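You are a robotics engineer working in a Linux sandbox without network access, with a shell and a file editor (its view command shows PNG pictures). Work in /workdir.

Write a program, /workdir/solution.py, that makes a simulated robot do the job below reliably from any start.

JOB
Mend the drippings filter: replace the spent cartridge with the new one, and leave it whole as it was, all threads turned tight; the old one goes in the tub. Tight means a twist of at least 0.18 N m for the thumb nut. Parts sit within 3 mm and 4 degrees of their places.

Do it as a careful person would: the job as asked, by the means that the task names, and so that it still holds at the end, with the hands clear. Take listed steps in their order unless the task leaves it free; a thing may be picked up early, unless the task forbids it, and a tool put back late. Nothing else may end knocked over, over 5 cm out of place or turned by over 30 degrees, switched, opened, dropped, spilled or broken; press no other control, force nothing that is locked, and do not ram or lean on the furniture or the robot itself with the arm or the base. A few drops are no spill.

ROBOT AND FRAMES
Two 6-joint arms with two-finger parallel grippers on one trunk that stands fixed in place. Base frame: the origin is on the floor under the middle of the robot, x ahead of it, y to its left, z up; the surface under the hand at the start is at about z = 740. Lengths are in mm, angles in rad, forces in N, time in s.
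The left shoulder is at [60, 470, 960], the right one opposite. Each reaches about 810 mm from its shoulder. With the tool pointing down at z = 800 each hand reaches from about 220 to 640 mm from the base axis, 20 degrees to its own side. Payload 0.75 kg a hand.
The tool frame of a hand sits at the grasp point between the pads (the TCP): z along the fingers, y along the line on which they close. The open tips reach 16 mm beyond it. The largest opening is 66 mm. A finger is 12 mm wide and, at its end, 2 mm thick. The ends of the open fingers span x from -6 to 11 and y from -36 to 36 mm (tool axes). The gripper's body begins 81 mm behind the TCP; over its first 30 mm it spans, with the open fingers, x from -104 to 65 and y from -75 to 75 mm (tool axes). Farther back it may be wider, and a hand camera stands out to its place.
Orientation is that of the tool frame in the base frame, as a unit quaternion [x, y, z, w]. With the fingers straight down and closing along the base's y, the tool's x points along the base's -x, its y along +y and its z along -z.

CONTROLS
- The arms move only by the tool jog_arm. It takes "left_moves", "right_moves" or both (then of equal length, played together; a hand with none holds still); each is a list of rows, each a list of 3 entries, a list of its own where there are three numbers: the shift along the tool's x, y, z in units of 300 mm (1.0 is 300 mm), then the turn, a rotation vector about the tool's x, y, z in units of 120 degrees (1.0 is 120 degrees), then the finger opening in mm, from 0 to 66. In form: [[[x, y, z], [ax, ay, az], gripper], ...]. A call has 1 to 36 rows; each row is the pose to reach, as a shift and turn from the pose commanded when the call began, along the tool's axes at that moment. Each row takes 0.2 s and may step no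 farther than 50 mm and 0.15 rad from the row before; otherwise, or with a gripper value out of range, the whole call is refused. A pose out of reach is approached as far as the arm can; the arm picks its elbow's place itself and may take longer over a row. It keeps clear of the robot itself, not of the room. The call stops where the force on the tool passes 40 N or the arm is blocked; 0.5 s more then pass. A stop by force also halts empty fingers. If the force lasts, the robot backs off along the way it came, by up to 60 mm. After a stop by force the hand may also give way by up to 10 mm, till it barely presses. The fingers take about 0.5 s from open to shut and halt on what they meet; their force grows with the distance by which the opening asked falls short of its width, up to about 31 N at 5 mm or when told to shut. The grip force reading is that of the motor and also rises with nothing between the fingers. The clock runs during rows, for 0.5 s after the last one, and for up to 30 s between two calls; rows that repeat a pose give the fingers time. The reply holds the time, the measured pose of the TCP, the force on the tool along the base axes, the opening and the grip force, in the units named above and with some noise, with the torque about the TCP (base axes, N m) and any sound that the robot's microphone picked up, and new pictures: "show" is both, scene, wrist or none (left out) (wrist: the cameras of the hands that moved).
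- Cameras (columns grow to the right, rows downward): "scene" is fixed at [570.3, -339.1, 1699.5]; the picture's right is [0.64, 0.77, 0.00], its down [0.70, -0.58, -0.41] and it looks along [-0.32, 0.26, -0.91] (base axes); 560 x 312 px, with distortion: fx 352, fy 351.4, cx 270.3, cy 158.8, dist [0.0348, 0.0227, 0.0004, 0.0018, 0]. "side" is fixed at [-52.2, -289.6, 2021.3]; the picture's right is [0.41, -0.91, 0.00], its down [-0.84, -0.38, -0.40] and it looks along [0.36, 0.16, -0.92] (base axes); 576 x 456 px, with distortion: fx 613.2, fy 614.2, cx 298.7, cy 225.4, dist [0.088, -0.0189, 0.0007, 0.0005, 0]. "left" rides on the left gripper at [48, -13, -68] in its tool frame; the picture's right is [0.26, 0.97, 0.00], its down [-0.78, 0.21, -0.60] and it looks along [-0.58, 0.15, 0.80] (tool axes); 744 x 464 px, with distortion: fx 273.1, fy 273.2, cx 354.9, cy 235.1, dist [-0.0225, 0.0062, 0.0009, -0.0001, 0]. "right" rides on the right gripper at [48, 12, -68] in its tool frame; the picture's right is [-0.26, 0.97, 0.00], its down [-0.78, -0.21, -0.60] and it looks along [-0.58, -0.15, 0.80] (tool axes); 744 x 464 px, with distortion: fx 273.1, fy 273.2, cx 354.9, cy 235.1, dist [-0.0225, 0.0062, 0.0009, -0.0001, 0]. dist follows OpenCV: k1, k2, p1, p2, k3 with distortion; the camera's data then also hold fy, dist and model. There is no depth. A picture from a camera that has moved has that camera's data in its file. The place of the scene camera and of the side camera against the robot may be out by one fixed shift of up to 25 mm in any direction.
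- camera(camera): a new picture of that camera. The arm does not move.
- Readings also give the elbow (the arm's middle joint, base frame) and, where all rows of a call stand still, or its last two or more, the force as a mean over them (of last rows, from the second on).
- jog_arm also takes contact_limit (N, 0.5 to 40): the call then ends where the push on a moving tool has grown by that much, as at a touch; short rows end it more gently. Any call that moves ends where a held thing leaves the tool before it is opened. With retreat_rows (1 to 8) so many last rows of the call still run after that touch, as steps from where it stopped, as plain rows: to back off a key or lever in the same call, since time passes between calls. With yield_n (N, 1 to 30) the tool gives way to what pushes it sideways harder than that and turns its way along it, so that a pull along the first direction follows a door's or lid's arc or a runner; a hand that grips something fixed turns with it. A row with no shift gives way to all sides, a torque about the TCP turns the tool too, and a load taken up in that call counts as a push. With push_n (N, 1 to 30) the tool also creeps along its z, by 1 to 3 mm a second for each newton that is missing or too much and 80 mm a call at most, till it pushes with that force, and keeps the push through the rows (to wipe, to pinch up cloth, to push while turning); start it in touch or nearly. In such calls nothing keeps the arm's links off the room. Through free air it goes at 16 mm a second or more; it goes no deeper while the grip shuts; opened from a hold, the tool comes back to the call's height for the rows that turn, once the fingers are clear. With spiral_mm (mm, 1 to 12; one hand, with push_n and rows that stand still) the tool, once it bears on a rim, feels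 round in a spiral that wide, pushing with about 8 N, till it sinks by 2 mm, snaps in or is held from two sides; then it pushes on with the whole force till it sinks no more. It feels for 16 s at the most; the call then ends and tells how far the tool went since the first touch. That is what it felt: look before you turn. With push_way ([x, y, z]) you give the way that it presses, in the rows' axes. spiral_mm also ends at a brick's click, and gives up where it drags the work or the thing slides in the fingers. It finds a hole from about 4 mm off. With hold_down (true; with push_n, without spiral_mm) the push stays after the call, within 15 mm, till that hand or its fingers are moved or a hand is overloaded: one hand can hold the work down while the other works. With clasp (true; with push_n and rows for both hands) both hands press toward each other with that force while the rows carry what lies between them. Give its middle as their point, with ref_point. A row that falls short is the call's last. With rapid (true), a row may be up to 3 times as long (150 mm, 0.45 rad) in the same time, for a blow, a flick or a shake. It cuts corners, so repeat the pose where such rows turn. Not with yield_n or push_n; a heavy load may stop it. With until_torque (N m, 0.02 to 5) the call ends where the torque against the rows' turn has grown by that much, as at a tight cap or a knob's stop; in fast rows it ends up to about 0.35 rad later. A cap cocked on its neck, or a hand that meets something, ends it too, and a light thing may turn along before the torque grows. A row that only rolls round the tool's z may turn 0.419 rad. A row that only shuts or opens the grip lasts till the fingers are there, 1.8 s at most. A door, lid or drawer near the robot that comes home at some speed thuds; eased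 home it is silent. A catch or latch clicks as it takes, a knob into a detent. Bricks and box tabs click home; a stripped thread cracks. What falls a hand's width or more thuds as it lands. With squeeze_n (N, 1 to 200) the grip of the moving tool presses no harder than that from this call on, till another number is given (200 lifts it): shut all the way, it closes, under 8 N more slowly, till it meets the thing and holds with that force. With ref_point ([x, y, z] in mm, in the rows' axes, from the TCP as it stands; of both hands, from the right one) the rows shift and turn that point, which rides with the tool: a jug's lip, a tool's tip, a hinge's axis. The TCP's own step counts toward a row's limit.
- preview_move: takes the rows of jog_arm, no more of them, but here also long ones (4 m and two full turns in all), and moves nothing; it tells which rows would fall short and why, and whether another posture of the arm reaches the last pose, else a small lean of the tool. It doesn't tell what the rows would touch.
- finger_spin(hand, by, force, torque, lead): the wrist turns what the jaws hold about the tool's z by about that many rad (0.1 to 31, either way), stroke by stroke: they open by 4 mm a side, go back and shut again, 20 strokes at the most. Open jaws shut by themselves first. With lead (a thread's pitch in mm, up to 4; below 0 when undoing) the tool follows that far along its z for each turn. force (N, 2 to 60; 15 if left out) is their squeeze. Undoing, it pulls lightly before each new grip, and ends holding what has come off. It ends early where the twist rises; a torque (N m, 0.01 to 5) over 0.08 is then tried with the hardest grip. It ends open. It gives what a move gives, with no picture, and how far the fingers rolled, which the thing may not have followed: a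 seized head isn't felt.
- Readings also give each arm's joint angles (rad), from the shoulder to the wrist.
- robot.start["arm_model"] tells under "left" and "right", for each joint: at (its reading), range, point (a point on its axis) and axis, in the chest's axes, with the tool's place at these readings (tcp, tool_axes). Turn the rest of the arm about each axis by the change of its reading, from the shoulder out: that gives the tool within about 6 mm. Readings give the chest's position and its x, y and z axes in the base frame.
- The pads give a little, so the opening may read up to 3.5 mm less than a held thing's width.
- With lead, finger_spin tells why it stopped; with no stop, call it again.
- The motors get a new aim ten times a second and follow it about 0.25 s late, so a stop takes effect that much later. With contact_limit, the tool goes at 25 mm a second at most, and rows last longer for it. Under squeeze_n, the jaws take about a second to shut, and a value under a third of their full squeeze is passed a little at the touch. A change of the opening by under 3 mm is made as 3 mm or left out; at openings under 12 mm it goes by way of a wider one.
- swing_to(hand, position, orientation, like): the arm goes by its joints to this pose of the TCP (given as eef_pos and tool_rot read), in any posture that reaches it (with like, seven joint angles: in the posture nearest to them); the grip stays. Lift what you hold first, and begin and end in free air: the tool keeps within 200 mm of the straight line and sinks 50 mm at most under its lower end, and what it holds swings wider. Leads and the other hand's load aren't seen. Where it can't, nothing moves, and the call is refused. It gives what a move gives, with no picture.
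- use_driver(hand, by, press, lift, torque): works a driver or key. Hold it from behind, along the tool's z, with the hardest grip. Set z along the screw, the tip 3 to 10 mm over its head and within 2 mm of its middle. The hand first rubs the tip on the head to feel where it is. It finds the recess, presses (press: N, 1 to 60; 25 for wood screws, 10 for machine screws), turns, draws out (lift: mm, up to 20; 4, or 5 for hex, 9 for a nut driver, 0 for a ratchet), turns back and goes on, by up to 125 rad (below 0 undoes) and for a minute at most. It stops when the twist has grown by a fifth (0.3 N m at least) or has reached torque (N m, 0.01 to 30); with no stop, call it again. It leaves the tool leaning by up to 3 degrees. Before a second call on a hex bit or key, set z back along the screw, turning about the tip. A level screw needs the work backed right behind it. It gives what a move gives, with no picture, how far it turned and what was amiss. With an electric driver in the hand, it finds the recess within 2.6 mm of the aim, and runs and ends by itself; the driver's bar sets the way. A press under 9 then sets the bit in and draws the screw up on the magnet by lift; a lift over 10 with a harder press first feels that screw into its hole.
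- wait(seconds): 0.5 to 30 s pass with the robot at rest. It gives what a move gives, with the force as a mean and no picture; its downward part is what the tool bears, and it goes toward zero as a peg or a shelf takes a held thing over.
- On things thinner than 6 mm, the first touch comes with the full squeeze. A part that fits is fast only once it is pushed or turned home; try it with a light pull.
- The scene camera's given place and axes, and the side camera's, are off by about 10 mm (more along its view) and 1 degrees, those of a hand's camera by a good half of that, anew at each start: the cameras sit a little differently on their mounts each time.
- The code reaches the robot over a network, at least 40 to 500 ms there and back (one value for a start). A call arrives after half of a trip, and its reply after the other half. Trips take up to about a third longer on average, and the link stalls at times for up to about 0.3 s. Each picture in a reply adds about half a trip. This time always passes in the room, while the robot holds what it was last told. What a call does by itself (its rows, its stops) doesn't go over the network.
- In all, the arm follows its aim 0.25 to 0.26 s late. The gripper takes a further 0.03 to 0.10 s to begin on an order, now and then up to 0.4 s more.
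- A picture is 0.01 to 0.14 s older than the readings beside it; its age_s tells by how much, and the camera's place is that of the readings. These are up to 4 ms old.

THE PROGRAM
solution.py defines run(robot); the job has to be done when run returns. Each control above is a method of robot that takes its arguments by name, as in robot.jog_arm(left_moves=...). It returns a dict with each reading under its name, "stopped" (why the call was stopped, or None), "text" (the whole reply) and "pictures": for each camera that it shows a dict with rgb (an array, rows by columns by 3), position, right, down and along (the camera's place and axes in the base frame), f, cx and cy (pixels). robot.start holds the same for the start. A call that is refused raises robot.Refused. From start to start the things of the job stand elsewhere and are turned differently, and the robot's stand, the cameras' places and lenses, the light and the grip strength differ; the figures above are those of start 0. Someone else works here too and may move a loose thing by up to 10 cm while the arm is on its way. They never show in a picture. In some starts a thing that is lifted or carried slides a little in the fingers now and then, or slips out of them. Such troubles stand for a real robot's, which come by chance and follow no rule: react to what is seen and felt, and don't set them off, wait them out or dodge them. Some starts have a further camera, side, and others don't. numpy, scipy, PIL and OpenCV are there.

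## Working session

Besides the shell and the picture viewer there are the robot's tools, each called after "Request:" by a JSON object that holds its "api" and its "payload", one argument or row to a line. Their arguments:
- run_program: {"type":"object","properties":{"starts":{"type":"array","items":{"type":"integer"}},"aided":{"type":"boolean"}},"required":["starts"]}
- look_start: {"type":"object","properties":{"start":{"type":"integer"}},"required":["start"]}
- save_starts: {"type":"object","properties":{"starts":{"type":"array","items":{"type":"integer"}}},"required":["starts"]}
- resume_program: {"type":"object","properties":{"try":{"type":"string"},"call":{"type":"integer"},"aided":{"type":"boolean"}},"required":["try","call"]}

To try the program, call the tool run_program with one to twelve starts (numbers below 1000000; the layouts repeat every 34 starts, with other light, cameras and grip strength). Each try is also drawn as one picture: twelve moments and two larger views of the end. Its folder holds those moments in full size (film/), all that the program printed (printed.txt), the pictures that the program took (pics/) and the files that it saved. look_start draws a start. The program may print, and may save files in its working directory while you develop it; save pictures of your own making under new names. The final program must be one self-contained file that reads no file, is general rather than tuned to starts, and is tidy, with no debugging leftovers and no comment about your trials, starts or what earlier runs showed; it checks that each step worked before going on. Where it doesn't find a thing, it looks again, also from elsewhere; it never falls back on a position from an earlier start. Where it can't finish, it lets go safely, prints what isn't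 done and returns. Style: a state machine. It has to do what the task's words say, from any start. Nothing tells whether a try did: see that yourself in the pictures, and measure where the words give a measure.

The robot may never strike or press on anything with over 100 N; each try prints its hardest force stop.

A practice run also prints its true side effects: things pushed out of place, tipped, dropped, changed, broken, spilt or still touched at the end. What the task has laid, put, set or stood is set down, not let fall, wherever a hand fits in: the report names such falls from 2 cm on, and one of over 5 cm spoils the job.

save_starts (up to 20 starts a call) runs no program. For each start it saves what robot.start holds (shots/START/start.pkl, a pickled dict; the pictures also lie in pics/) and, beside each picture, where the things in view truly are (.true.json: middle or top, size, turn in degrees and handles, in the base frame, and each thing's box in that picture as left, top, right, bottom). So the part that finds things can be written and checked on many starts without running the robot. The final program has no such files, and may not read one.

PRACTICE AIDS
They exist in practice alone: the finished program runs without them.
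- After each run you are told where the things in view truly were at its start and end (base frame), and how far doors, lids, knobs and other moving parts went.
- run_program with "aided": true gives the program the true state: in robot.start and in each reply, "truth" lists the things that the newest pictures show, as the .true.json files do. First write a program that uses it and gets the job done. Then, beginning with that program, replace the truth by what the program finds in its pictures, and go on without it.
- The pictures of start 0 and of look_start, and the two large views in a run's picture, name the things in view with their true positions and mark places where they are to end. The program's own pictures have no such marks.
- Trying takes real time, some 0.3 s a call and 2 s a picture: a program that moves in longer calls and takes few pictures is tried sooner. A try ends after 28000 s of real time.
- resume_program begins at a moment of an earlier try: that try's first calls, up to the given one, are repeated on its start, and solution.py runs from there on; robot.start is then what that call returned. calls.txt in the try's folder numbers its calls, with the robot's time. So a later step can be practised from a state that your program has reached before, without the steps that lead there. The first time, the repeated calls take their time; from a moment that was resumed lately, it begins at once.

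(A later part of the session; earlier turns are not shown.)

```bash
cd /workdir && cat rs.sh; cat src/90_dev.py; cat mk.sh; ls runs/053_start137/film; cat src/20_arm.py
```

```text
#!/bin/bash
# rs.sh RUN CALL [STATE] [experiment.py] : build a solution that resumes from a snapshot
cd /workdir; ./mk.sh >/dev/null
python3 - "$@" <<'PY'
import sys,pickle,zlib,base64
run,call=sys.argv[1],int(sys.argv[2]); st=sys.argv[3] if len(sys.argv)>3 and sys.argv[3]!='-' else None
S=[s for s in pickle.load(open(f'/workdir/runs/{run}/snaps.pkl','rb')) if s[0]==call]; print([s[1] for s in S])
b=base64.b64encode(zlib.compress(pickle.dumps(S))).decode()
open('/workdir/solution.py','a').write(f"\nimport zlib,base64\nSNAPS={{'r':zlib.decompress(base64.b64decode('{b}'))}}\nRESUME=('r',{call},{st!r})\n"+(open(sys.argv[4]).read() if len(sys.argv)>4 else ''))
PY


# ---- dev wrapper
import pickle, time, sys, traceback
class Spy:
    def __init__(s, robot):
        s.robot = robot; s.start = robot.start; s.Refused = robot.Refused; s.log = []; s.txt = []; s.job = None; s.fits = []; s.T = {}; s.snaps = []
    def say(s, *a): s.txt.append(' '.join(str(np.round(x, 2)) if isinstance(x, (np.ndarray, float)) else str(x) for x in a))
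    def __getattr__(s, name):
        def call(**kw):
            r = getattr(s.robot, name)(**kw)
            h = kw.get('hand') or ('left' if 'left_moves' in kw else 'right' if 'right_moves' in kw else None)
            arms = {a.name: (a.errors.copy(), a.mount.p, a.mount.R, a.friction.copy(), a.opening, a.aim.copy(), kw) for a in s.job.arms}
            s.log.append((name, h, {**r, 'pictures': {c: {k: v for k, v in p.items() if k != 'rgb'} for c, p in (r.get('pictures') or {}).items()}}, arms))
            if h:
                s.job.link.state.update(r)
                a = [a for a in s.job.arms if a.name == h][0]; T = a.tool
                s.say(len(s.log), h[0], ' '.join(str(len(v)) if 'moves' in k else f'{k}={v}' for k, v in kw.items()), 't', r['time_s'], np.round(T.p, 1), np.round(np.degrees(T.R[:2, 2]), 1), 'F', np.round(r[h + '_wrist_force']).astype(int), 'Tz', r[h + '_ft_torque'][2], 'roll %.2f' % a.q[5], 'gap', r[h + '_finger_gap'], r['stopped'] or '', ' '.join(l for l in r['text'].split('\n') if not l.startswith(('left_', 'right_', 'chest', 'time', 'head', 'left joints', 'right joints'))))
            if r.get('pictures'):
                for t in r.get('truth', []):
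                    if 'centre' in t:
                        now = (t['centre'], t.get('yaw'), t.get('tilt'))
                        if s.T.get(t['name']) != now: s.say('      truth', t['name'], *now)
                        s.T[t['name']] = now
            return r
        return call
    def dump(s):
        pickle.dump((s.log, s.start['arm_model']), open('log2.pkl', 'wb')); pickle.dump(s.fits, open('fits.pkl', 'wb'))
        pickle.dump(s.snaps, open('snaps.pkl', 'wb'))
        open('log.txt', 'w').write('\n'.join(s.txt) + '\n')
RESUME = EXPERIMENT = None
def plainly(x):
    if isinstance(x, Part): return ('#part', x.name)
    if isinstance(x, Where): return ('#where', x.name)
    if isinstance(x, Arm): return ('#arm', x.name)
    if isinstance(x, (Frame, Axis, Move, Grip)): return ('#' + type(x).__name__, {k: plainly(v) for k, v in vars(x).items()})
    if isinstance(x, dict): return ('#dict', [(plainly(k), plainly(v)) for k, v in x.items()])
    if isinstance(x, list): return [plainly(v) for v in x]
    if isinstance(x, set): return ('#set', [plainly(v) for v in x])
    return x.copy() if isinstance(x, np.ndarray) and x.size < 1000 else x
def revive(x, J):
    if isinstance(x, list): return [revive(v, J) for v in x]
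    if not (isinstance(x, tuple) and x and isinstance(x[0], str) and x[0][:1] == '#'): return x
    k, v = x[0][1:], x[1]
    if k == 'part': return [p for p in ASSEMBLY + (SPENT,) if p.name == v][0]
    if k == 'where': return Where[v]
    if k == 'set': return {revive(a, J) for a in v}
    if k == 'arm': return [a for a in J.arms if a.name == v][0]
    if k == 'dict': return {revive(a, J): revive(b, J) for a, b in v}
    d = {a: revive(b, J) for a, b in v.items()}
    if k == 'Move' and 'grip' not in d: d['grip'] = d['part'].grip
    return globals()[k](**d)
def snapshot(J):
    return plainly([{k: v for k, v in vars(o).items() if k not in ('link', 'chain', 'arms', 'world', 'step')} for o in (J, J.world, *J.arms)])
def restore(J, g, name, call, state=None):
    n, first, snap = [s for s in pickle.loads(SNAPS[name]) if s[0] == call and state in (None, s[1])][-1 if state else 0]
    for o, d in zip((J, J.world, *J.arms), revive(snap, J)): vars(o).update(d)
    return State[first]
def run(robot):
    global locate
    np.set_printoptions(suppress=True, linewidth=200)
    g = Spy(robot); J = g.job = Job(g); plain = locate
    def flat(sh): return (sh.edges, sh.walls, sh.solids)
    def locate(shape, expected, view, within, tilt, others=(), tries=5):
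        f = plain(shape, expected, view, within, tilt, others, tries); who = sys._getframe(1).f_code.co_name
        g.fits.append((len(g.log), who, flat(shape), (expected.p, expected.a), (f.place.p, f.place.a), f.share, f.count, [(flat(s), (p.p, p.a)) for s, p in others], within, tilt))
        g.say('    fit', who, 'share %.2f/%d' % (f.share, f.count), np.round(f.place.p, 1), np.round(np.degrees(f.place.a[:2]), 1), 'moved', np.round(f.place.p - expected.p, 1), '' if f.good else 'BAD')
        return f
    if RESUME: first = restore(J, g, *RESUME)
    step = J.step; t0 = time.process_time()
    def logged(state):
        m = J.move; n = len(J.setbacks); w = J.world
        g.say('==', state.name, *((m.part.name, m.arm.name, m.lean, 'w%.0f' % m.grip.width, 'yaw %.0f %.0f' % (m.pick_yaw, m.put_yaw), m.to.name, np.round(m.foot)) if m and state.name == 'APPROACH' else (m.part.name,) if m and state.name != 'CHOOSE' else ()), 'rise %.1f' % w.rise)
        g.snaps.append((len(g.log), state.name, snapshot(J)))
        out = step(state)
        if state.name == 'SURVEY' and w.filter: g.say('== world', w.filter.p, 'tub', w.tub, 'new', w.places.get(NEW) and w.places[NEW].p, 'leaflet', w.leaflet and w.leaflet.p, *[np.degrees(a.errors) for a in J.arms])
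        if state.name == 'RELEASE' and m.part in w.astray and m.to is Where.FILTER: g.say('== astray', m.part.name, w.astray[m.part])
        if len(J.setbacks) > n: g.say('== SETBACK', J.setbacks[-1]); print('setback at call', len(g.log), state.name, J.setbacks[-1])
        return out
    J.step = logged
    try:
        if RESUME and EXPERIMENT: EXPERIMENT(J, g)
        elif RESUME:
            while first is not State.DONE: first = J.step(first)
        else: J.run()
    finally: g.say('== cpu', time.process_time() - t0); g.dump(); locate = plain
#!/bin/bash
cd /workdir; cat src/[1-5]*.py > solution.py; [ "$1" = final ] || cat src/90_dev.py >> solution.py; python3 -m py_compile solution.py && wc -l solution.py
00_0s.png
01_26s.png
02_71s.png
03_105s.png
04_133s.png
05_188s.png
06_235s.png
07_326s.png
08_410s.png
09_508s.png
10_702s.png
11_745s.png


# ------------------------------------------------------------------ the arms

def pointing(yaw, lean=0.0):
    """Tool axes with the fingers down, their tips leant toward yaw and the camera behind (degrees)."""
    return turn(np.multiply.outer(np.radians(yaw), UP)) @ turn([0, -math.radians(lean), 0]) @ np.diag([-1.0, 1.0, -1.0])


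def between(a, b, step, degrees):
    """Frames on the straight way from a to b, with b as the last."""
    rotation = turn_of(a.R.T @ b.R)
    count = max(1, math.ceil(max(np.linalg.norm(b.p - a.p) / step, math.degrees(np.linalg.norm(rotation)) / degrees)))
    return [Frame(a.p + (b.p - a.p) * k / count, a.R @ turn(rotation * k / count)) for k in range(1, count + 1)]


def beyond(excess, scale):
    """A cost that sets in where a limit is passed."""
    return (np.maximum(excess, 0) / scale) ** 2


class Chain:
    """The six joints of an arm: waist, shoulder, elbow, forearm roll, wrist pitch, wrist roll."""

    def __init__(self, model, chest):
        self.used = [j for j, axis in enumerate(model["axis"]) if any(axis)]
        self.at = np.array(model["at"])[self.used]
        self.range = np.array(model["range"])[self.used]
        self.points = np.array(model["point"])[self.used] @ chest.R.T + chest.p
        self.axes = unit(np.array(model["axis"])[self.used]) @ chest.R.T
        self.tool = chest @ Frame(np.array(model["tcp"]), turn(turn_of(np.array(model["tool_axes"]).T)))
        self.shoulder = self.points[1]
        upper = self.points[2] - self.shoulder
        self.upper, self.fore = np.linalg.norm(upper), np.linalg.norm(self.points[4] - self.points[2])
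        self.hand = np.linalg.norm(self.tool.p - self.points[4])
        self.lowest = math.atan2(upper[2], np.cross(self.axes[1], UP) @ upper) + self.at[1] - self.range[1, 1]

    def links(self, q):
        """The tool's frame, and each joint's point and axis."""
        frame, points, axes = Frame(np.zeros(3), np.eye(3)), [], []
        for point, axis, R in zip(self.points, self.axes, turn(self.axes * (q - self.at)[:, None])):
            points.append(frame.p + frame.R @ point)
            axes.append(frame.R @ axis)
            frame = frame @ Frame(point - R @ point, R)
        return frame @ self.tool, np.array(points), np.array(axes)

    def forward(self, q):
        return self.links(q)[0]

    def jacobian(self, q, point=None):
        """Shift of a point that rides with the tool (the TCP if left out) and the tool's turn, per joint."""
        tool, points, axes = self.links(q)
        return np.vstack([np.cross(axes, (tool.p if point is None else point) - points).T, axes.T])

    def weight(self, q):
        """Torque of the links' weight on each joint."""
        tool, points, axes = self.links(q)
        masses = ((2, points[1:3].mean(0), 0.8), (3, points[[2, 4]].mean(0), 0.7),
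                  (5, tool.p - 120 * tool.R[:, 2], 0.9))
        return sum(-9.81e-3 * mass * np.cross(axes, middle - points)[:, 2] * (np.arange(6) < carriers)
                   for carriers, middle, mass in masses)

    def inverse(self, goal, q):
        q = np.array(q, float)
        for _ in range(40):
            tool, points, axes = self.links(q)
            miss = np.r_[goal.p - tool.p, 200 * turn_of(goal.R @ tool.R.T)]
            if np.abs(miss).max() < 0.01:
                break
            J = np.vstack([np.cross(axes, tool.p - points).T, 200 * axes.T])
            step = np.linalg.solve(J.T @ J + 4 * np.eye(6), J.T @ miss)
            q += step * min(1, 0.3 / np.abs(step).max())
            q[2] = max(q[2], STRAIGHT_ELBOW)
        return q

    def stretch(self, tool):
        """Distance from the shoulder to the wrist."""
        return np.linalg.norm(tool.p - self.hand * tool.R[..., 2] - self.shoulder, axis=-1)

    def spare(self, tool):
        """How many degrees the shoulder has left to its limit, and the wrist to being straight."""
        reach = tool.p - self.hand * tool.R[..., 2] - self.shoulder
        stretch, out = np.linalg.norm(reach, axis=-1), unit(reach * [1, 1, 0])
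        rise = np.arcsin(reach[..., 2] / stretch)
        bend = np.arccos(np.clip(stretch / (self.upper + self.fore), 0, 1))
        dip = np.arctan2(-tool.R[..., 2, 2], (tool.R[..., 2] * out).sum(-1))
        return np.degrees(rise + bend - self.lowest), np.degrees(rise - bend + dip)

    def strain(self, tool):
        """How awkward tool frames are: infinite where the elbow, the shoulder or the wrist would be at its end."""
        stretch, (shoulder, wrist) = self.stretch(tool), self.spare(tool)
        cost = beyond(stretch - 540, 30) + beyond(stretch - FULL_STRETCH, 2)
        cost += beyond(10 - shoulder, 5) + beyond(35 - wrist, 10)
        return np.where((stretch > FULL_STRETCH + 16) | (shoulder < 3.5) | (wrist < 18), np.inf, cost)


STRAIGHT_ELBOW = 0.27
EASY_STRETCH, FULL_STRETCH = 590, 600.5
JOINT_STEP = np.array([0.08, 0.06, 0.08, 0.12, 0.12, 0.14])
JOINT_STILL = np.radians([0.03, 0.06, 0.06, 0.1, 0.08, 0.15])
JOINT_SCATTER = np.radians([0.13, 0.25, 0.35, 0.15, 0.25, 0.2])
JOINT_GIVE = np.radians([0.3, 0.19, 0.25, 1.2, 1.0, 5.0])
NOMINAL_MOUNT = {"left": Frame(np.array([47.6, -12.5, -67.8]), turn(turn_of(np.array(
                     [[0.2565, 0.9665, 0], [-0.7755, 0.2058, -0.597], [-0.577, 0.1531, 0.8022]]).T))),
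                 "right": Frame(np.array([47.6, 12.5, -67.8]), turn(turn_of(np.array(
                     [[-0.2565, 0.9665, 0], [-0.7755, -0.2058, -0.597], [-0.577, -0.1531, 0.8022]]).T)))}


class Link:
    """The robot and its newest readings."""

    def __init__(self, robot):
        self.robot, self.state = robot, dict(robot.start)

    def call(self, control, **arguments):
        reply = getattr(self.robot, control)(**arguments)
        self.state.update(reply)
        return reply


class Arm:
    """One arm, moved in true base coordinates: it allows for its joints' reading errors, sag and friction."""

    def __init__(self, link, name):
        self.link, self.name = link, name
        self.side = 1 if name == "left" else -1
        axes = turn(turn_of(np.array(link.state["chest axes"]).T))
        self.chain = Chain(link.state["arm_model"][name], Frame(np.array(link.state["chest position"], float), axes))
        self.mount = NOMINAL_MOUNT[name]
        self.errors = np.zeros(6)
        self.opening = 66.0
        self.undo = -np.sign(self.chain.axes[5] @ self.chain.tool.R[:, 2])
        self.rest = Frame(np.array([240, 380 * self.side, 1090.0]), pointing(-15 * self.side))
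        self.friction = np.zeros((2, 6))
        self.owed = np.zeros(6)  # the last small turn of the joints that stuck
        self.doubt = np.diag(np.r_[np.zeros(6), [0.002] * 6, [0.001] * 6] ** 2)
        self.find_aim()

    # readings

    def reading(self, what):
        return self.link.state[f"{self.name}_{what}"]

    @property
    def q(self):
        """The joints' readings, sharpened by the finer reading of the tool's position."""
        q = np.array(self.reading("joint angles"))[self.chain.used]
        J = np.vstack([self.chain.jacobian(q)[:3] / 0.1, np.eye(6) / 0.0006])
        miss = np.r_[(self.reading("eef_pos") - self.chain.forward(q).p) / 0.1, np.zeros(6)]
        return q + np.linalg.lstsq(J, miss, rcond=None)[0]

    @property
    def gap(self):
        return self.reading("finger_gap")

    @property
    def push(self):
        """The upward force on the tool, with the joints' friction in it."""
        return self.reading("wrist_force")[2]

    @property
    def tool(self):
        return self.true_tool(self.q, self.errors)

    def true_tool(self, q, errors):
        return self.chain.forward(q + errors + self.bend(q))

    def joints_for(self, tool, seed):
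        q = self.chain.inverse(tool, seed + self.errors)
        return q - self.errors - self.bend(q)

    def bend(self, q):
        """How far the hand's weight bends the wrist beyond its readings."""
        return self.chain.weight(q) * [0, 0, 0, 0.017, 0.017, 0]

    def azimuth(self, point):
        way = point - self.chain.shoulder
        return np.degrees(np.arctan2(way[..., 1], way[..., 0]))

    def yaw(self, tool):
        """A tool frame's yaw, counted so that it lies within half a turn of the arm's way to it."""
        way = self.azimuth(tool.p)
        return way + (math.degrees(math.atan2(-tool.R[0, 1], tool.R[1, 1])) - way + 180) % 360 - 180

    def eased(self, tool):
        """A frame in free air brought into easy reach, by leaning the fingers in or out or else by drawing back."""
        out = unit((tool.p - self.chain.shoulder) * [1, 1, 0])
        outward = turn(np.cross(out, UP) * 0.02)
        for _ in range(90):
            too_far, too_straight = self.chain.stretch(tool) > EASY_STRETCH, self.chain.spare(tool)[1] < 20
            if too_far and (too_straight or tool.R[:, 2] @ out > 0.55):
                tool = tool.shifted(-5 * out)
            elif too_far or too_straight:
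                tool = Frame(tool.p, (outward if too_far else outward.T) @ tool.R)
            else:
                break
        return tool

    def reachable(self, tool, tip=np.zeros(3)):
        """A frame leant outward about a point that rides with the tool, by as little as brings it within reach."""
        pivot = tool.p + tool.R @ tip
        lean = max(0, self.chain.stretch(tool) - FULL_STRETCH) / self.chain.hand
        R = turn(np.cross(unit((pivot - self.chain.shoulder) * [1, 1, 0]), UP) * lean)
        return Frame(pivot + R @ (tool.p - pivot), R @ tool.R)

    # seeing

    def picture(self):
        return self.send([self.aim], show="wrist")["pictures"][self.name]

    def view_of(self, picture):
        tool = self.tool
        view = View(picture, tool @ self.mount)
        for side in (-1, 1):
            for body in FINGER_BODIES:
                view.hide(finger_points(body, self.gap, side) @ tool.R.T + tool.p)
        return view

    def look(self):
        return self.view_of(self.picture())

    def facing(self, point, yaw, lean, far):
        """The tool frame from which the camera sees a point between the fingers, far mm off."""
        R = pointing(yaw, lean)
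        return Frame(point - unit(R @ [-48, 0, 85]) * far - R @ self.mount.p, R)

    def lookout(self, point, yaw, lean, far):
        """A frame in easy reach that faces a point, from farther off if need be; yaw counts from the arm's way."""
        while far < 420:
            frame = self.facing(point, self.azimuth(point) + yaw, lean, far)
            if self.chain.stretch(frame) < EASY_STRETCH:
                return frame
            yaw, lean, far = 0.9 * yaw, min(lean + 3, 25), far + 10
        return None

    def overviews(self):
        """High frames that between them show this arm's half of the table."""
        return [Frame(np.array([290, 200 * self.side, 1110.0]), pointing(-yaw * self.side, 25)) for yaw in (45, 15, 75)]

    # the aim: the joint angles that the motors have been told, which the robot doesn't report

    def dead_band(self, q):
        """How far each joint's aim leads it when it turns down, and when it turns up."""
        weight = self.chain.weight(q)
        middle = -weight * np.radians([0, 0.19, 0.105, 0.8, 0.5, 0]) + self.friction[0]
        half = np.radians([0.14, 0.51 + 0.09 * abs(weight[1]), 0.44, 0.05, 0.22, 0.16]) + self.friction[1]
        return np.array([middle - half, middle + half])

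    def lead(self, q, way):
        low, high = self.dead_band(q)
        return (low + high) / 2 + way * (high - low) / 2

    def find_aim(self):
        """Guesses the aim anew, after the robot has set it by itself."""
        q = self.q
        self.aim = q + self.lead(q, 0)
        spread = self.chain.jacobian(q, self.chain.shoulder) * (self.lead(q, 1) - self.lead(q, 0) + 0.003)
        self.doubt[:6], self.doubt[:, :6] = 0, 0
        self.doubt[:6, :6] = spread @ spread.T

    def learn_aim(self, way):
        """A Kalman step on the aim and the dead bands, from where the joints that turned came to rest."""
        q, moved = self.q, way != 0
        to_joints = np.linalg.inv(self.chain.jacobian(self.aim, self.chain.shoulder))
        H = np.hstack([-to_joints, np.eye(6), np.diag(way)])[moved]
        self.doubt += np.diag(np.r_[[0.05] * 3, [1e-4] * 3, [3e-4] * 6, [1e-4] * 6] ** 2)
        spread = H @ self.doubt @ H.T + np.diag(JOINT_SCATTER[moved] ** 2)
        limit = 2.5 * np.sqrt(np.diag(spread))
        gain = self.doubt @ H.T @ np.linalg.inv(spread)
        change = gain @ np.clip((self.aim - q - self.lead(q, way))[moved], -limit, limit)
        self.doubt -= gain @ H @ self.doubt
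        self.aim = self.aim + to_joints @ change[:6]
        self.friction += change[6:].reshape(2, 6)

    # moving

    def jog(self, steps, **options):
        rows = [[(step.p / 300).tolist(), (turned / math.radians(120)).tolist(), float(self.opening)]
                for step, turned in steps]
        return self.link.call("jog_arm", **{f"{self.name}_moves": rows}, **options)

    def send(self, aims, **options):
        """Takes the joints' aims through a list of values."""
        start, frames = self.chain.forward(self.aim), []
        for aim in aims:
            frames += between(frames[-1] if frames else start, self.chain.forward(aim), 48, 8.3)
        steps = [start.inverse() @ frame for frame in frames]
        turns = [turn_of(step.R) for step in steps]
        if len(aims) > 1 and (len(frames) > 36 or np.linalg.norm(turns, axis=1).max() > 2.8):
            reply = self.send(aims[:len(aims) // 2], **options)
            return reply if reply["stopped"] else self.send(aims[len(aims) // 2:], **options)
        reply = self.jog(zip(steps, turns), **options)
        self.aim = np.array(aims[-1])
        if reply["stopped"] or "out of reach" in reply["text"]:
            self.find_aim()
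        return reply

    def follow(self, frames, free=True):
        """Takes the tool through frames, with each joint's aim leading it across its dead band."""
        q = last = first = self.q
        lead, way, aims, self.owed = self.aim - q, np.zeros(6), [], np.zeros(6)
        for frame in frames:
            q = self.joints_for(frame, q)
            moved = np.abs(q - last) > JOINT_STILL
            way = np.where(moved, np.sign(q - last), way)
            last = np.where(moved, q, last)
            aims.append(last + np.where(way == 0, lead, self.lead(q, way)))
            aims[-1][2] = max(aims[-1][2], STRAIGHT_ELBOW)
        reply = self.send(aims)
        if free and not reply["stopped"]:
            self.learn_aim(way * (np.abs(self.q - first) > 0.004))
        return reply

    def go(self, *goals, step=35.0, free=True):
        """Straight from frame to frame, gently at both ends; False if the robot stopped on the way."""
        fine, effort, q = [], [], self.q
        for goal in goals:
            fine += between(fine[-1] if fine else self.tool, goal, step / 4, 1.7)
        for frame in fine:
            last, q = q, self.joints_for(frame, q)
            effort.append(max(1 / 4, np.abs((q - last) / JOINT_STEP).max()))
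        effort = np.cumsum(effort)
        count = math.ceil(effort[-1]) + (effort[-1] > 1)
        speed = np.minimum(1, np.minimum(np.arange(count) + 1, count - np.arange(count)) / 2)
        picks = np.searchsorted(effort, np.cumsum(speed) / speed.sum() * effort[-1] - 1e-9)
        return not self.follow([fine[k] for k in picks], free)["stopped"]

    def miss(self, goal, tip):
        """From a point that rides with the tool to where it would be with the tool at a goal."""
        tool = self.tool
        return goal.p + goal.R @ tip - tool.p - tool.R @ tip

    def nudge(self, goal, tip, loose_z=1.5):
        """A small move by the few joints that serve best, as each joint that turns adds its scatter."""
        q, tool = self.q, self.tool
        weight = 1 / np.r_[0.3, 0.3, loose_z, np.radians([0.6, 0.6, 3])]
        J = self.chain.jacobian(q + self.errors, tool.p + tool.R @ tip) * weight[:, None]
        want = np.r_[self.miss(goal, tip), turn_of(goal.R @ tool.R.T)] * weight
        choices = []
        for moving in itertools.product((0, 1), repeat=6):
            step = np.linalg.lstsq(J * moving, want, rcond=None)[0] * moving
            choices.append((np.sum((J @ step - want) ** 2) + np.sum((0.5 * J * JOINT_SCATTER * moving) ** 2), step))
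        step = min(choices[1:], key=lambda choice: choice[0])[1]
        step += self.owed * (step * self.owed > 0)
        if not self.turn_joints(step)["stopped"]:
            turned = np.abs(self.q - q)
            self.owed = np.clip(step, -0.006, 0.006) * (turned < 0.3 * np.abs(step))
            self.learn_aim(np.sign(step) * (turned > 0.002))

    def turn_joints(self, step):
        q = self.q
        aim = q + step + self.lead(q, np.sign(step))
        aim[2] = max(aim[2], STRAIGHT_ELBOW)
        return self.send([aim])

    def arc(self, tip):
        """How a point that rides with the tool moves as the shoulder alone turns."""
        tool = self.tool
        return self.chain.jacobian(self.q + self.errors, tool.p + tool.R @ tip)[:3, 1]

    def dip(self, depth, tip):
        """Lowers a point on the tool by the shoulder alone, so that it doesn't scatter sideways."""
        self.turn_joints(np.eye(6)[1] * -depth / self.arc(tip)[2])

    def settle(self, goal, within, tip=np.zeros(3), height=1.5, tries=6):
        """Nudges the tool till a point on it is within so many mm of its goal, level and in height."""
        for attempt in range(tries + 1):
            off = self.miss(goal, tip)
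            leans = degrees_between(self.tool.R[:, 2], goal.R[:, 2])
            if math.hypot(*off[:2]) < within and abs(off[2]) < height and leans < 1.4:
                return True
            if attempt == 0 and leans >= 1.4:
                self.go(goal)
            elif attempt < tries:
                self.nudge(goal, tip, 0.3 * height / within)
        return False

    def press(self, q, newtons):
        """Holds the joints about q and bears down on what the tool touches."""
        torque = self.chain.jacobian(q)[2] * -newtons / 1000
        aim = q + JOINT_GIVE * torque + self.lead(q, np.sign(torque) * (np.abs(torque) > 0.3))
        aim[5] = self.aim[5]
        return self.send([(aim + self.aim) / 2, aim])

    def relax(self):
        """Takes the strain out of the arm, so that nothing springs when the fingers open."""
        q = self.q
        return self.send([np.r_[(q + self.lead(q, 0))[:5], self.aim[5]]])

    @property
    def rolled(self):
        """The last joint's aim, counted the way that undoes a screw under the fingers."""
        return self.undo * self.aim[5]

    def roll(self, to, step=0.41, pause=0, **options):
        """Turns the last joint alone, and then stands still for so many rows."""
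        by = to - self.rolled
        count = max(1, math.ceil(abs(by) / step))
        still = Frame(np.zeros(3), np.eye(3))
        reply = self.jog([(still, -UP * by * min(1, k / count)) for k in range(1, count + pause + 1)], **options)
        self.aim = np.r_[self.aim[:5], self.undo * to]
        if reply["stopped"]:
            self.find_aim()
        return reply

    def grip(self, opening, squeeze=200):
        self.opening = opening
        self.send([self.aim] * 2, squeeze_n=squeeze)
        return self.gap
```

```bash
cd /workdir && cat src/30_parts.py; cat src/40_world.py
```

```text
# ------------------------------------------------------------------ the filter's parts

@dataclass(frozen=True)
class Grip:
    """A way to hold a part."""
    band: float         # the height over the part's foot at which the fingers take it
    pad: tuple          # where that point of its axis then lies, in the left tool's frame
    width: float        # the fingers' gap when they hold it
    opening: float
    leans: tuple = (0, 15, 30, 40)
    easy_lean: float = 25
    yaws: tuple = (0, -15, 15, -30, 30, -45, 45, -60, 60, -80, 80, -105, 105)

    def tool(self, foot, R, side):
        """The tool's frame that holds the part when its foot is at a point."""
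        return Frame(foot + self.band * UP - R @ (np.array(self.pad) * [1, side, 1]), R)

    def taking(self, place, yaw, lean, side):
        """The tool's frame that takes the part at a place; yaw and lean are as they would be with the part upright."""
        return Frame(place.p, swing(UP, place.a)) @ self.tool(np.zeros(3), pointing(yaw, lean), side)


@dataclass(frozen=True, eq=False)
class Part:
    """A part of the filter. Its own heights count from its foot; seat and entry from the crock's step."""
    name: str
    shape: Shape
    radius: float
    height: float
    seat: float         # where its foot is when it is in place
    entry: float        # where its foot is when it meets what guides it there
    grip: Grip

    @property
    def on_rod(self):
        return self.entry == ROD_TIP


STEP_HEIGHT, ROD_TIP, NUT_TRAVEL = 88.0, 64.0, 6.2
CROCK = Shape(((63, -8.2), (50.9, -8.2), (48.6, 0)), (), ((0, 62, -88, -8.2), (0, 48.5, -8, 0), (0, 27.6, 0, 5.5)))
SEAL = Shape(((28.1, 5.1), (28.1, 0.2)))
CARTRIDGE = Shape(((26, 34), (26, 0.3), (26, 31), (3.8, 34)), ((26, 3, 31),), ((0, 25.5, 0, 34),))

LID = Part("filter lid",
           Shape(((58, 9.5), (13.7, 39.5), (14.7, 28.4)), ((14.3, 29, 39),),
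                 ((0, 14, 29, 39), (0, 57.8, 8, 9.5), (0, 35, 8, 14))),
           58.5, 40, 97, 105, Grip(34, (3, 0, 4), 28.8, 56))
BASKET = Part("strainer basket",
              Shape(((58.4, 28.5), (47.7, 28.5), (43.5, 3), (7, 25.7), (6.8, 3)), ((7, 3.5, 25.5),),
                    ((47.7, 58.3, 25.5, 28.5), (0, 7, 3, 25.7), (45, 48, 0.5, 25.5), (0, 45, 0.5, 3))),
              58.5, 28.5, 76.5, 102, Grip(18, (3, 0, 6.5), 13.0, 38))
SLEEVE = Part("hopper sleeve",
              Shape(((54.4, 110), (53.1, 109.9), (51.8, 108.4), (54.7, 0.3), (52, 0.2)), ((54.4, 5, 105),),
                    ((51.9, 54.4, 0, 108.4),)),
              54.5, 110, -8.2, 0, Grip(102, (3, -53.3, 0), 3.2, 32, (0,), yaws=(-30, 0, 20, 40, 60, 90, 120)))
NUT = Part("thumb nut",
           Shape(((14.1, 14.5), (13.8, 5.8), (3.2, 15.2)), ((14, 6, 14),), ((0, 13.6, 5.8, 14.5),)),
           14.5, 15, 52, ROD_TIP, Grip(10, (3, 0, 7.5), 26.8, 48, (0, 15, 30), 4))
DISC = Part("clamp disc",
            Shape(((28.2, 3.1), (28.3, 0.1), (11, 12), (11, 3.2)), ((11, 3.5, 11.5),),
                  ((0, 27.8, 0, 3), (0, 10.8, 3, 12))),
            28.5, 12, 40, ROD_TIP, Grip(1.5, (3, 0, 4), 54.0, 66, (0,)))
BY_THE_HUB = Grip(8, (3.5, 0, 11.5), 21.6, 42, (0, 12, 25), 3)
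SPENT = Part("spent cartridge", CARTRIDGE, 26.5, 34, 6, ROD_TIP, Grip(22, (3, 0, 5), 51.2, 66))
NEW = replace(SPENT, name="new cartridge")

# Grips for what has fallen on its side: a quarter turn about the line between the pads stands it up.
RIGHTING = {SLEEVE: replace(SLEEVE.grip, band=106, width=4.8, leans=(40, -50), easy_lean=45),
            **dict.fromkeys((SPENT, NEW), replace(NEW.grip, band=19, leans=(50, -40), easy_lean=45))}

WHOLE = (LID.shape.raised(LID.seat) + Shape(((63, -8.2), (55, -7.7)), (), ((0, 54.3, -8, 105),)) + CROCK.bulk())
TUB_RADIUS, TUB_FLOOR, TUB_HEIGHT = 88.0, 4.0, 40.0
LEAFLET_HALF, LEAFLET_BACK, LEAFLET_HEIGHT = 210.0, 135.0, 265.0
TABLE_ABOUT = 740.0
BLUE, YELLOW = 0.45, -0.6


# ------------------------------------------------------------------ finding things

def find_whole_filter(view):
    """The closed filter, by its blue lid; the place is that of the crock's step."""
    blue = ((view.tint() > BLUE) & (view.hidden == 0)).astype(np.uint8)
    _, _, stats, middles = cv2.connectedComponentsWithStats(blue)
    for k in 1 + np.argsort(-stats[1:, cv2.CC_STAT_AREA])[:3]:
        guess = view.on_level(middles[k], TABLE_ABOUT + STEP_HEIGHT + LID.entry)[0] - 8 * UP
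        if stats[k, cv2.CC_STAT_AREA] > 150 and np.linalg.norm(guess - view.frame.p) < 600:
            step = locate(LID.shape, Axis(guess, UP), view, (40, 30), 6, tries=6).place.raised(-LID.seat)
            fit = refine(WHOLE, step, [view], step, 10, 5, reaches=(9, 6, 4, 3, 2, 1.5))
            if fit.share > 0.6 and fit.count > 80:
                return fit.place
    return None


def find_tub(views, table, others=()):
    """The middle of the yellow tub's floor: upright lines through it are yellow at both ends in every view."""
    ends = np.array([level_grid(table + TUB_FLOOR), level_grid(table + TUB_HEIGHT)])
    votes = np.zeros(ends.shape[1:3])
    for view in views:
        yellow, seen = view.sample(view.tint(), view.project(ends)) < YELLOW, view.covers(ends, 900, others)
        near = (550 / np.linalg.norm(ends[1] - view.frame.p, axis=2)) ** 2
        votes += near * ((yellow & seen).all(0) * 1.0 - (~yellow & seen).any(0))
    votes = np.clip(votes, -1, 1).astype(np.float32)
    cells = np.mgrid[-104:105:CELL, -104:105:CELL].transpose(1, 2, 0)
    best, middle = 0.4, None
    for yaw in np.radians(np.arange(0, 90, 6)):
        out = np.abs(cells @ turn(UP * yaw)[:2, :2]).max(2)
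        inside, around = out < 60, (out > 64) & (out < 80)
        kernel = (2 * inside / inside.sum() - around / around.sum()) / 3
        score = cv2.filter2D(votes, -1, kernel.astype(np.float32), borderType=cv2.BORDER_CONSTANT)
        if score.max() > best:
            best, middle = score.max(), ends[0].reshape(-1, 3)[score.argmax()]
    return middle


def shows_tub(view, middle, others):
    """Whether what a view shows of the floor round a point is the tub's."""
    floor = ring(Axis(middle, UP), 42, 36)
    seen = view.covers(floor, others=others)
    return seen.sum() > 3 and np.mean(view.sample(view.tint(80), view.project(floor))[seen] < YELLOW / 2) > 0.8


def find_leaflet(views, table):
    """The frame at the middle of the leaning leaflet's foot, with x pointing behind it."""
    corners = np.array([(0, -LEAFLET_HALF, 1), (0, LEAFLET_HALF, 1), (LEAFLET_BACK, LEAFLET_HALF, LEAFLET_HEIGHT),
                        (LEAFLET_BACK, -LEAFLET_HALF, LEAFLET_HEIGHT)])
    sides = np.roll(corners, -1, 0) - corners
    outline = np.vstack([corners + sides * (k + 0.5) / 12 for k in range(12)])
    tangents = np.tile(unit(sides), (12, 1))

    def best_of(middle, spans, steps, blur):
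        x, y, yaws = (m + np.arange(-span, span + 1e-6, step) for m, span, step in zip(middle, spans, steps))
        feet = np.array([(a, b, table) for a in x for b in y])
        scores = np.zeros((len(yaws), len(feet)))
        for row, R in zip(scores, turn(np.outer(np.radians(yaws), UP))):
            for view in views:
                pixels, normals = view.normals(feet[:, None] + outline @ R.T, tangents @ R.T)
                row += (view.edge_score(pixels, normals, blur) * view.shows(pixels)).mean(1) / len(views)
        row, column = np.unravel_index(scores.argmax(), scores.shape)
        return (*feet[column, :2], yaws[row]), scores.max()

    rough, _ = best_of((580, 0, 0), (180, 252, 36), (10, 14, 3), 3)
    (x, y, yaw), score = best_of(rough, (9, 12, 2), (3, 4, 1), 1.5)
    return Frame(np.array([x, y, table]), turn(UP * math.radians(yaw))) if score > 0.15 else None


def find_bare_table(views, table):
    """A map of where some view shows a good patch of plain, light surface."""
    grid = level_grid(table)
    bare, near, patch = np.zeros(grid.shape[:2], np.uint8), np.ones((3, 3)), disc_of(36)
    for view in views:
        top = view.sample(cv2.GaussianBlur(view.tone, (0, 0), 1.0), view.project(grid))
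        rough = (cv2.dilate(top, near) - cv2.erode(top, near)).max(2)
        plain = view.covers(grid) & (rough < 0.055) & (top.mean(2) > 0.65)
        bare |= cv2.morphologyEx(plain.astype(np.uint8), cv2.MORPH_OPEN, patch)
    return bare


def disc_of(radius):
    size = 2 * round(radius / CELL) + 1
    return cv2.getStructuringElement(cv2.MORPH_ELLIPSE, (size, size))


def fit_joint_errors(arms, sightings):
    """Sets the arms' reading errors so that all sightings show one upright filter; gives its place."""
    def misses(values):
        errors, step = dict(zip(arms, values[3:].reshape(-1, 6))), values[:3]
        out = [values[3:] / math.radians(1.3), [(step[2] - STEP_HEIGHT - TABLE_ABOUT) / 3]]
        for arm, q, seen in sightings:
            place = arm.true_tool(q, errors[arm]) @ seen
            loose = 0.6 + np.linalg.norm(seen.at(LID.seat)) / 200
            out.append(np.r_[(place.at(LID.seat) - LID.seat * UP - step) / loose, place.a[:2] / math.radians(0.3)])
        return np.concatenate(out)

    arm, q, seen = sightings[0]
    start = np.concatenate([(arm.true_tool(q, arm.errors) @ seen).p] + [arm.errors for arm in arms])
    values = least_squares(misses, start, loss="soft_l1", x_scale=[1] * 3 + [0.01] * (len(start) - 3)).x
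    for arm, errors in zip(arms, values[3:].reshape(-1, 6)):
        arm.errors = errors
    return Axis(values[:3], UP)


# ------------------------------------------------------------------ the work place, and ways through it

class Where(Enum):
    FILTER = auto()
    TABLE = auto()
    TUB = auto()
    HAND = auto()
    LOST = auto()


@dataclass
class Move:
    """One carry of a part: by which grip and arm, how the tool is turned at both ends, and where to."""
    part: Part
    grip: Grip
    arm: Arm
    lean: float
    pick_yaw: float
    to: Where
    foot: np.ndarray
    put_yaw: float


HOVER = 42.0
RELAY_COST = 5.0
BODY_FRONT, BODY_TOP = 174.0, 856.0  # the hand has to keep before or over the robot's own base


def hand_points(opening):
    """Points on the hull of the fingers, the camera, the gripper's body and the wrist, in the tool's frame."""
    fingers = [(x, side * (opening / 2 + y), z) for side in (-1, 1) for x, y, z in
               ((-4, 3, 16), (10, 3, 16), (-14, 16, -15), (16, 16, -15), (-26, 25, -45), (26, 25, -45))]
    cross = [(x, y) for x in (-104, -70, -35, 0, 35, 65) for y in (-75, -40, 0, 40, 75) if abs(x) < 40 or abs(y) < 50]
    body = [(x, y, z) for x, y in cross for z in (-81, -150)]
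    wrist = [(x, y, -200) for x in (-45, 45) for y in (-45, 45)]
    return np.array(fingers + [(68, -35, -55), (68, 35, -55)] + body + wrist, float)


def foot_points(part, place):
    return np.vstack([ring(place, part.radius, 12), ring(place, part.radius / 2, 12), place.p])


class World:
    """What is known of the table and the things on it."""

    def __init__(self):
        self.table = TABLE_ABOUT
        self.filter = self.tub = self.leaflet = self.bare = None
        self.where = {part: Where.FILTER for part in (SPENT, DISC, NUT, SLEEVE, BASKET, LID)} | {NEW: Where.LOST}
        self.places = {}
        self.wanted = {NEW, SPENT}  # the parts round which the hand needs room
        self.failed = []            # part, arm, lean and yaw of each hold that didn't work
        self.dropped = set()        # the parts that have left the fingers, and so may lie on their sides
        self.askew = False          # whether the carried part has tipped in the fingers
        self.astray = {}            # how far each wide part has come to lie beside the crock's axis
        self.rise, self.tight, self.nut_free = 0.0, True, False

    def parts(self, where):
        return [part for part in self.where if self.where[part] is where]

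    def lose(self, part):
        self.places[part], self.where[part] = self.place(part), Where.LOST

    def last_seen(self, thing):
        if thing is Where.FILTER:
            return self.filter.p
        if thing is Where.TUB:
            return self.tub
        return np.r_[self.places[thing].p[:2], self.table] if thing in self.places else None

    def seat(self, part):
        return part.seat + self.rise * (part is NUT)

    def place(self, part):
        return self.filter.raised(self.seat(part)) if self.where[part] is Where.FILTER else self.places[part]

    def astray_under(self, part):
        """How far the wide part that bears this one lies beside the crock's axis."""
        return self.astray.get({BASKET: SLEEVE, LID: BASKET}.get(part), np.zeros(3))

    def perched(self):
        """Whether the clamp disc is parked on the thumb nut, where the fingers can reach well down round its rim."""
        return self.where[DISC] is Where.TABLE and self.places[DISC].p[2] > self.table + NUT.height / 2

    def lies(self, part):
        return self.where[part] is Where.TABLE and self.places[part].lies

    def grip(self, part):
        if self.lies(part):
            return RIGHTING[part]
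        return BY_THE_HUB if part is DISC and self.where[DISC] is Where.TABLE and not self.perched() else part.grip

    def top(self, without=None):
        """The filter's height over the crock's step."""
        parts = [part for part in self.parts(Where.FILTER) if part is not without]
        return max([ROD_TIP] + [self.seat(part) + part.height for part in parts])

    def filter_shape(self):
        """The filter as it stands, without the edges of the parts that have play on the rod."""
        shape = CROCK + SEAL
        for part in self.parts(Where.FILTER):
            raised = part.shape.raised(self.seat(part))
            shape += raised.bulk() if part.on_rod else raised
        return shape

    def hiding(self, without=None):
        """Shapes and places of all that can hide a part."""
        things = [(part.shape, self.place(part)) for part in self.parts(Where.FILTER) + self.parts(Where.TABLE)
                  if part is not without]
        return things + [(CROCK, self.filter)]

    def post(self, part):
        """Foot, radius and height of an upright cylinder round a part on the table."""
        place = self.places[part]
        if not place.lies:
            return place.p, part.radius, part.height
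        return place.at(part.height / 2) - part.radius * UP, math.hypot(part.radius, part.height / 2), 2 * part.radius

    def room(self, points, ignore=()):
        """How far points are from the robot and from everything on the table, but for the things to ignore."""
        posts = [self.post(part) for part in self.parts(Where.TABLE) if part not in ignore]
        if Where.FILTER not in ignore:
            posts += [(self.filter.p, 64, 0), (self.filter.p, 20, ROD_TIP)]
            posts += [(self.filter.p, part.radius, self.seat(part) + part.height) for part in self.parts(Where.FILTER)]
        if self.tub is not None and Where.TUB not in ignore:
            posts.append((self.tub, TUB_RADIUS, TUB_HEIGHT - TUB_FLOOR))
        x, y, z = np.moveaxis(points, -1, 0)
        room = np.minimum(np.maximum(x - BODY_FRONT, z - BODY_TOP), 200.0)
        for foot, radius, height in posts:
            room = np.minimum(room, np.maximum(np.hypot(x - foot[0], y - foot[1]) - radius, z - foot[2] - height))
        if self.leaflet is not None:
            x, y, z = np.moveaxis((points - self.leaflet.p) @ self.leaflet.R, -1, 0)
            before = (z * LEAFLET_BACK - x * LEAFLET_HEIGHT) / math.hypot(LEAFLET_BACK, LEAFLET_HEIGHT)
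            room = np.minimum(room, np.max([before, np.abs(y) - LEAFLET_HALF, z - LEAFLET_HEIGHT], 0) - 8)
        return room

    def route(self, arm, goal, load):
        """Frames on the straight way from the tool to a goal, raised where the hand or its load needs room."""
        frames = [arm.tool]
        swivel = arm.yaw(goal) - arm.yaw(arm.tool)
        if abs(swivel) > 160:  # the shortest turn might lead through the wrist's stop
            halfway = Frame((arm.tool.p + goal.p) / 2, turn(UP * math.radians(swivel / 2)) @ arm.tool.R)
            frames += between(arm.tool, halfway, 25, 8)
        frames += between(frames[-1], goal, 25, 8)
        along = np.linalg.norm([(frame.p - goal.p)[:2] for frame in frames], axis=1)
        ramps = 1.2 * np.maximum(np.abs(along - along[:, None]) - 26, 0)
        for _ in range(2):
            lifts = np.max([self.headroom(arm, frame, load) for frame in frames] - ramps, 1)
            frames = [arm.eased(frame.shifted(lift * UP)) for frame, lift in zip(frames, lifts)]
        return frames + [goal]

    def headroom(self, arm, frame, load):
        """How far a frame has to be raised for the hand and its load to be clear."""
        lifts = np.arange(0, 330, 8.0)
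        points = frame.p + np.vstack([hand_points(arm.gap), load]) @ frame.R.T + lifts[:, None, None] * UP
        room = np.minimum(self.room(points), points[..., 2] - self.table).min(1)
        return lifts[np.argmax(np.minimum(room, 20))]

    # choosing arm, lean, turn and parking spot

    def awkward(self, part, grip, arm, lean, where, tool, yaws, lift=0):
        """What speaks against tool frames: strain there and higher up, a lack of room, and holds that failed."""
        cost = np.maximum(arm.chain.strain(tool), arm.chain.strain(tool.shifted(lift * UP)))
        cost += (lean / grip.easy_lean) ** 2
        cost += 3 * sum(np.abs(yaws - yaw) < 8 for *hold, yaw in self.failed if hold == [part, arm, lean])
        near = np.isfinite(cost)
        points = tool.p[near, None] + hand_points(grip.opening) @ tool.R[near].transpose(0, 2, 1)
        room = self.room(points, (part, where) + (NUT,) * (part is DISC)).min(1)
        cost[near] += np.where(room < 4, np.inf, beyond(35 - room, 10))
        return cost

    def site(self, part, grip, arm, lean, where, feet):
        """For each place of a part's foot: the cost of the best grasp there, and that grasp's yaw."""
        lift = self.top(part) - part.seat + 4 if where is Where.FILTER else 0
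        if where is Where.FILTER and part.on_rod:
            lift = ROD_TIP - part.seat + 3
        yaws = arm.azimuth(feet) + arm.side * np.array(grip.yaws)[:, None]
        tools = [grip.tool(feet, pointing(yaw, lean), arm.side) for yaw in yaws]
        costs = np.array([self.awkward(part, grip, arm, lean, where, tool, yaw, lift) + (offset / 70) ** 2
                          for tool, yaw, offset in zip(tools, yaws, grip.yaws)])
        best = costs.argmin(0), np.arange(len(feet))
        return costs[best], yaws[best]

    def pick(self, part, grip, arm, lean):
        """The cost and yaw of the best grasp of a part where it is; one that lies may be taken by either end."""
        place = self.place(part)
        if not self.lies(part):
            return [value[0] for value in self.site(part, grip, arm, lean, self.where[part], place.p[None])]
        options = []
        for end in (place, place.reversed(part.height)):
            yaw = math.degrees(math.atan2(lean * end.a[1], lean * end.a[0]))
            offset = (yaw - arm.azimuth(end.p) + 180) % 360 - 180
            tools = [grip.taking(end.raised(by), yaw, lean, arm.side) for by in (0, HOVER)]
            tools = Frame(np.array([tool.p for tool in tools]), np.array([tool.R for tool in tools]))
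            cost = self.awkward(part, grip, arm, lean, Where.TABLE, tools, np.full(2, yaw)).max()
            options.append((cost + (offset / 70) ** 2 if abs(offset) < 125 else np.inf, yaw))
        return min(options)

    def spots(self, part):
        """Places where a part could be parked, and what speaks against each. The nut gets room for the disc on top."""
        wide = DISC if part is NUT else part
        grid = level_grid(self.table)
        patch = disc_of(wide.radius + 15).astype(np.float32)
        clutter = cv2.filter2D(1.0 - self.bare.astype(np.float32), -1, patch / patch.sum())
        feet, clutter = grid[::4, ::4].reshape(-1, 3), clutter[::4, ::4].ravel()
        outline = feet[:, None] + foot_points(wide, Axis(np.zeros(3), UP))
        room = np.minimum(self.room(outline, (part,)), self.room(outline - 60 * UP, (part,))).min(1)
        cost = 25 * clutter + beyond(45 - room, 12) + np.linalg.norm(feet - self.filter.p, axis=1) / 400
        wanted = [self.places[other].p for other in self.parts(Where.TABLE) if other in self.wanted - {part}]
        for foot in wanted + [self.tub] * (self.where[SPENT] is not Where.TUB):
            apart = np.linalg.norm((feet - foot)[:, :2], axis=1) - wide.radius
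            cost += beyond((160 if part.height > 60 else 80) - apart, 12)
        well_in = (feet[:, 0] > 280 + wide.radius / 2) & (np.abs(feet[:, 1]) < 500 - wide.radius)
        usable = well_in & (room > 15) & (clutter < 0.3)
        if part is DISC and self.where[NUT] is Where.TABLE and self.where[DISC] is not Where.TABLE and not self.askew:
            return np.vstack([feet[usable], self.places[NUT].at(NUT.height)]), np.r_[cost[usable] + 30, 0]
        return feet[usable], cost[usable]

    def plan(self, part, to, arms, last_move):
        """The best next move of a part: straight to where it is to go, or else onto the table on the way there."""
        source = self.where[part]
        home = Where.TUB if part is SPENT else Where.FILTER
        end = self.tub if home is Where.TUB else self.filter.at(part.seat)
        feet, against = self.spots(part)
        grip = last_move.grip if source is Where.HAND else self.grip(part)
        holds = {(each, arm, lean): (self.site(part, each, arm, lean, Where.TABLE, feet),
                                     self.site(part, each, arm, lean, home, end[None]))
                 for each in {grip, part.grip} for arm in arms for lean in each.leans}
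        onward = np.min([stop[0] + final[0] for (each, *_), (stop, final) in holds.items() if each == part.grip], 0)
        options = []
        for arm, lean in itertools.product(arms, grip.leans):
            stop, final = holds[grip, arm, lean]
            if source is not Where.HAND:
                first, yaw = self.pick(part, grip, arm, lean)
                first += 0.5 * (last_move is None or arm is not last_move.arm)
            else:
                first, yaw = 0 if (arm, lean) == (last_move.arm, last_move.lean) else np.inf, last_move.pick_yaw
            if to is not Where.TABLE and grip not in RIGHTING.values():
                options.append((first + final[0][0], Move(part, grip, arm, lean, yaw, to, end, final[1][0])))
            if len(feet):
                total = first + stop[0] + against + onward + RELAY_COST
                k = total.argmin()
                options.append((total[k], Move(part, grip, arm, lean, yaw, Where.TABLE, feet[k], stop[1][k])))
        cost, move = min(options, key=lambda option: option[0], default=(np.inf, None))
        return move if np.isfinite(cost) else None

    def make_room(self, part, to, arms, last_move):
        """A move that takes another part out of the way of one that can't be got at: one that helps, or the nearest."""
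        def hindrance(other):
            self.where[other] = Where.HAND
            helps = self.plan(part, to, arms, last_move) is not None
            self.where[other] = Where.TABLE
            return 1000 * helps - apart[other]

        self.wanted.add(part)
        apart = {other: np.linalg.norm((self.places[other].p - self.place(part).p)[:2]) - other.radius
                 for other in self.parts(Where.TABLE) if other is not part and not (other is NUT and self.perched())}
        near = sorted((other for other in apart if apart[other] < 130), key=hindrance, reverse=True)
        return next(filter(None, (self.plan(other, Where.TABLE, arms, last_move) for other in near)), None)
```

```bash
cd /workdir && cmp solution.py tmp/final_a.py && cat > solution.py <<'E'
import numpy as np
def run(robot):
    s = robot.start
    print({k: s[k] for k in ('time_s','left_eef_pos','left_finger_gap','left_wrist_force','left_joint angles') if k in s})
    print(s.get('text','')[-400:])
    r = robot.camera(camera='left')
    for t in r.get('truth', []):
        if 'nut' in t['name'] or 'disc' in t['name']: print(t)
    r = robot.camera(camera='scene')
    r = robot.camera(camera='side')
E
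```

```text
(no output)
```

Request:
{"api": "resume_program", "payload": {
  "try": "053_start137",
  "call": 165,
  "aided": true
}}

```text
start 137: the program ran to its end; ended at 304 s after 3 calls; force stops 0; side effects: none; picture: runs/054_start137/film.png
truly, at the start (base frame, mm): drippings crock middle [489.0, 89.0, 816.0], turned -152.0 degrees; new cartridge middle [317.0, -32.0, 757.0], turned -129.0 degrees; hopper sleeve middle [489.0, 89.0, 875.0], turned -152.0 degrees; strainer basket middle [489.0, 89.0, 918.0], turned -152.0 degrees; filter lid middle [489.0, 89.0, 945.0], turned -152.0 degrees; scrap top [467.0, -313.0, 744.0], turned -110.0 degrees; tub middle [467.0, -313.0, 760.0], turned -110.0 degrees
truly, at the end (base frame, mm): drippings crock middle [488.0, 89.0, 816.0], turned -152.0 degrees; red seal disc middle [489.0, 89.0, 831.0], turned -152.0 degrees; new cartridge middle [317.0, -32.0, 757.0], turned -129.0 degrees; clamp disc middle [489.0, 89.0, 874.0], turned -152.0 degrees; hopper sleeve middle [393.0, 239.0, 795.0], turned 154.0 degrees; strainer basket middle [652.0, 449.0, 754.0], turned -112.0 degrees; filter lid middle [541.0, 317.0, 759.0], turned -129.0 degrees; thumb nut middle [584.0, 25.0, 754.0], turned 51.0 degrees; spent cartridge middle [489.0, 89.0, 851.0], turned -152.0 degrees; scrap top [467.0, -313.0, 744.0], turned -110.0 degrees; drippings filter leaflet middle [734.0, 40.0, 873.0], turned -79.0 degrees; tub middle [467.0, -313.0, 760.0], turned -110.0 degrees
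truly, parts that move: green box right lid wing turns from 90 (shut) to 0 (open) degrees: 0 at the start, 0 to 0 on the way, 0 at the end; green box right inner wall turns from 90 (shut) to 0 (open) degrees: 0 at the start, 0 to 0 on the way, 0 at the end; green box right back ear turns from 90 (shut) to 0 (open) degrees: 0 at the start, 0 to 0 on the way, 0 at the end
{'time_s': 302.6, 'left_eef_pos': [491.2, 87.6, 910.8], 'left_finger_gap': 42.1, 'left_wrist_force': [-1.4, 1.4, -0.9], 'left_joint angles': [0.737, 0.932, 0.0, 0.574, -0.028, 1.632, 2.599]}
1.3, 0.2, -0.3]
right_mean force: [0.27, 0.13, 0.04]
right_ft_torque: [-0.01, 0.05, 0.0]
right_finger_gap: 65.9
right_grasp_force: 0.1
right_joint angles: [0.45, -0.525, 0.0, 1.96, 0.0, 1.702, 0.188]
right_elbow: [-29.1, -513.3, 1249.0]
left joints allow a turn about the tool's z of: [5.585, -0.349]
chest position: [-0.1, -0.1, 959.8]
chest axes: [[1.0, 0.0, 0.0], [0.0, 1.0, 0.0], [0.0, 0.0, 1.0]]
{'name': 'red seal disc', 'centre': [489.0, 89.0, 831.0], 'size': [57.0, 55.0, 6.0], 'yaw': -152.0, 'tilt': 0, 'foot_top_z': [828.0, 834.0]}
{'name': 'clamp disc', 'centre': [489.0, 89.0, 874.0], 'size': [57.0, 55.0, 12.0], 'yaw': -152.0, 'tilt': 0, 'foot_top_z': [868.0, 880.0]}
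```

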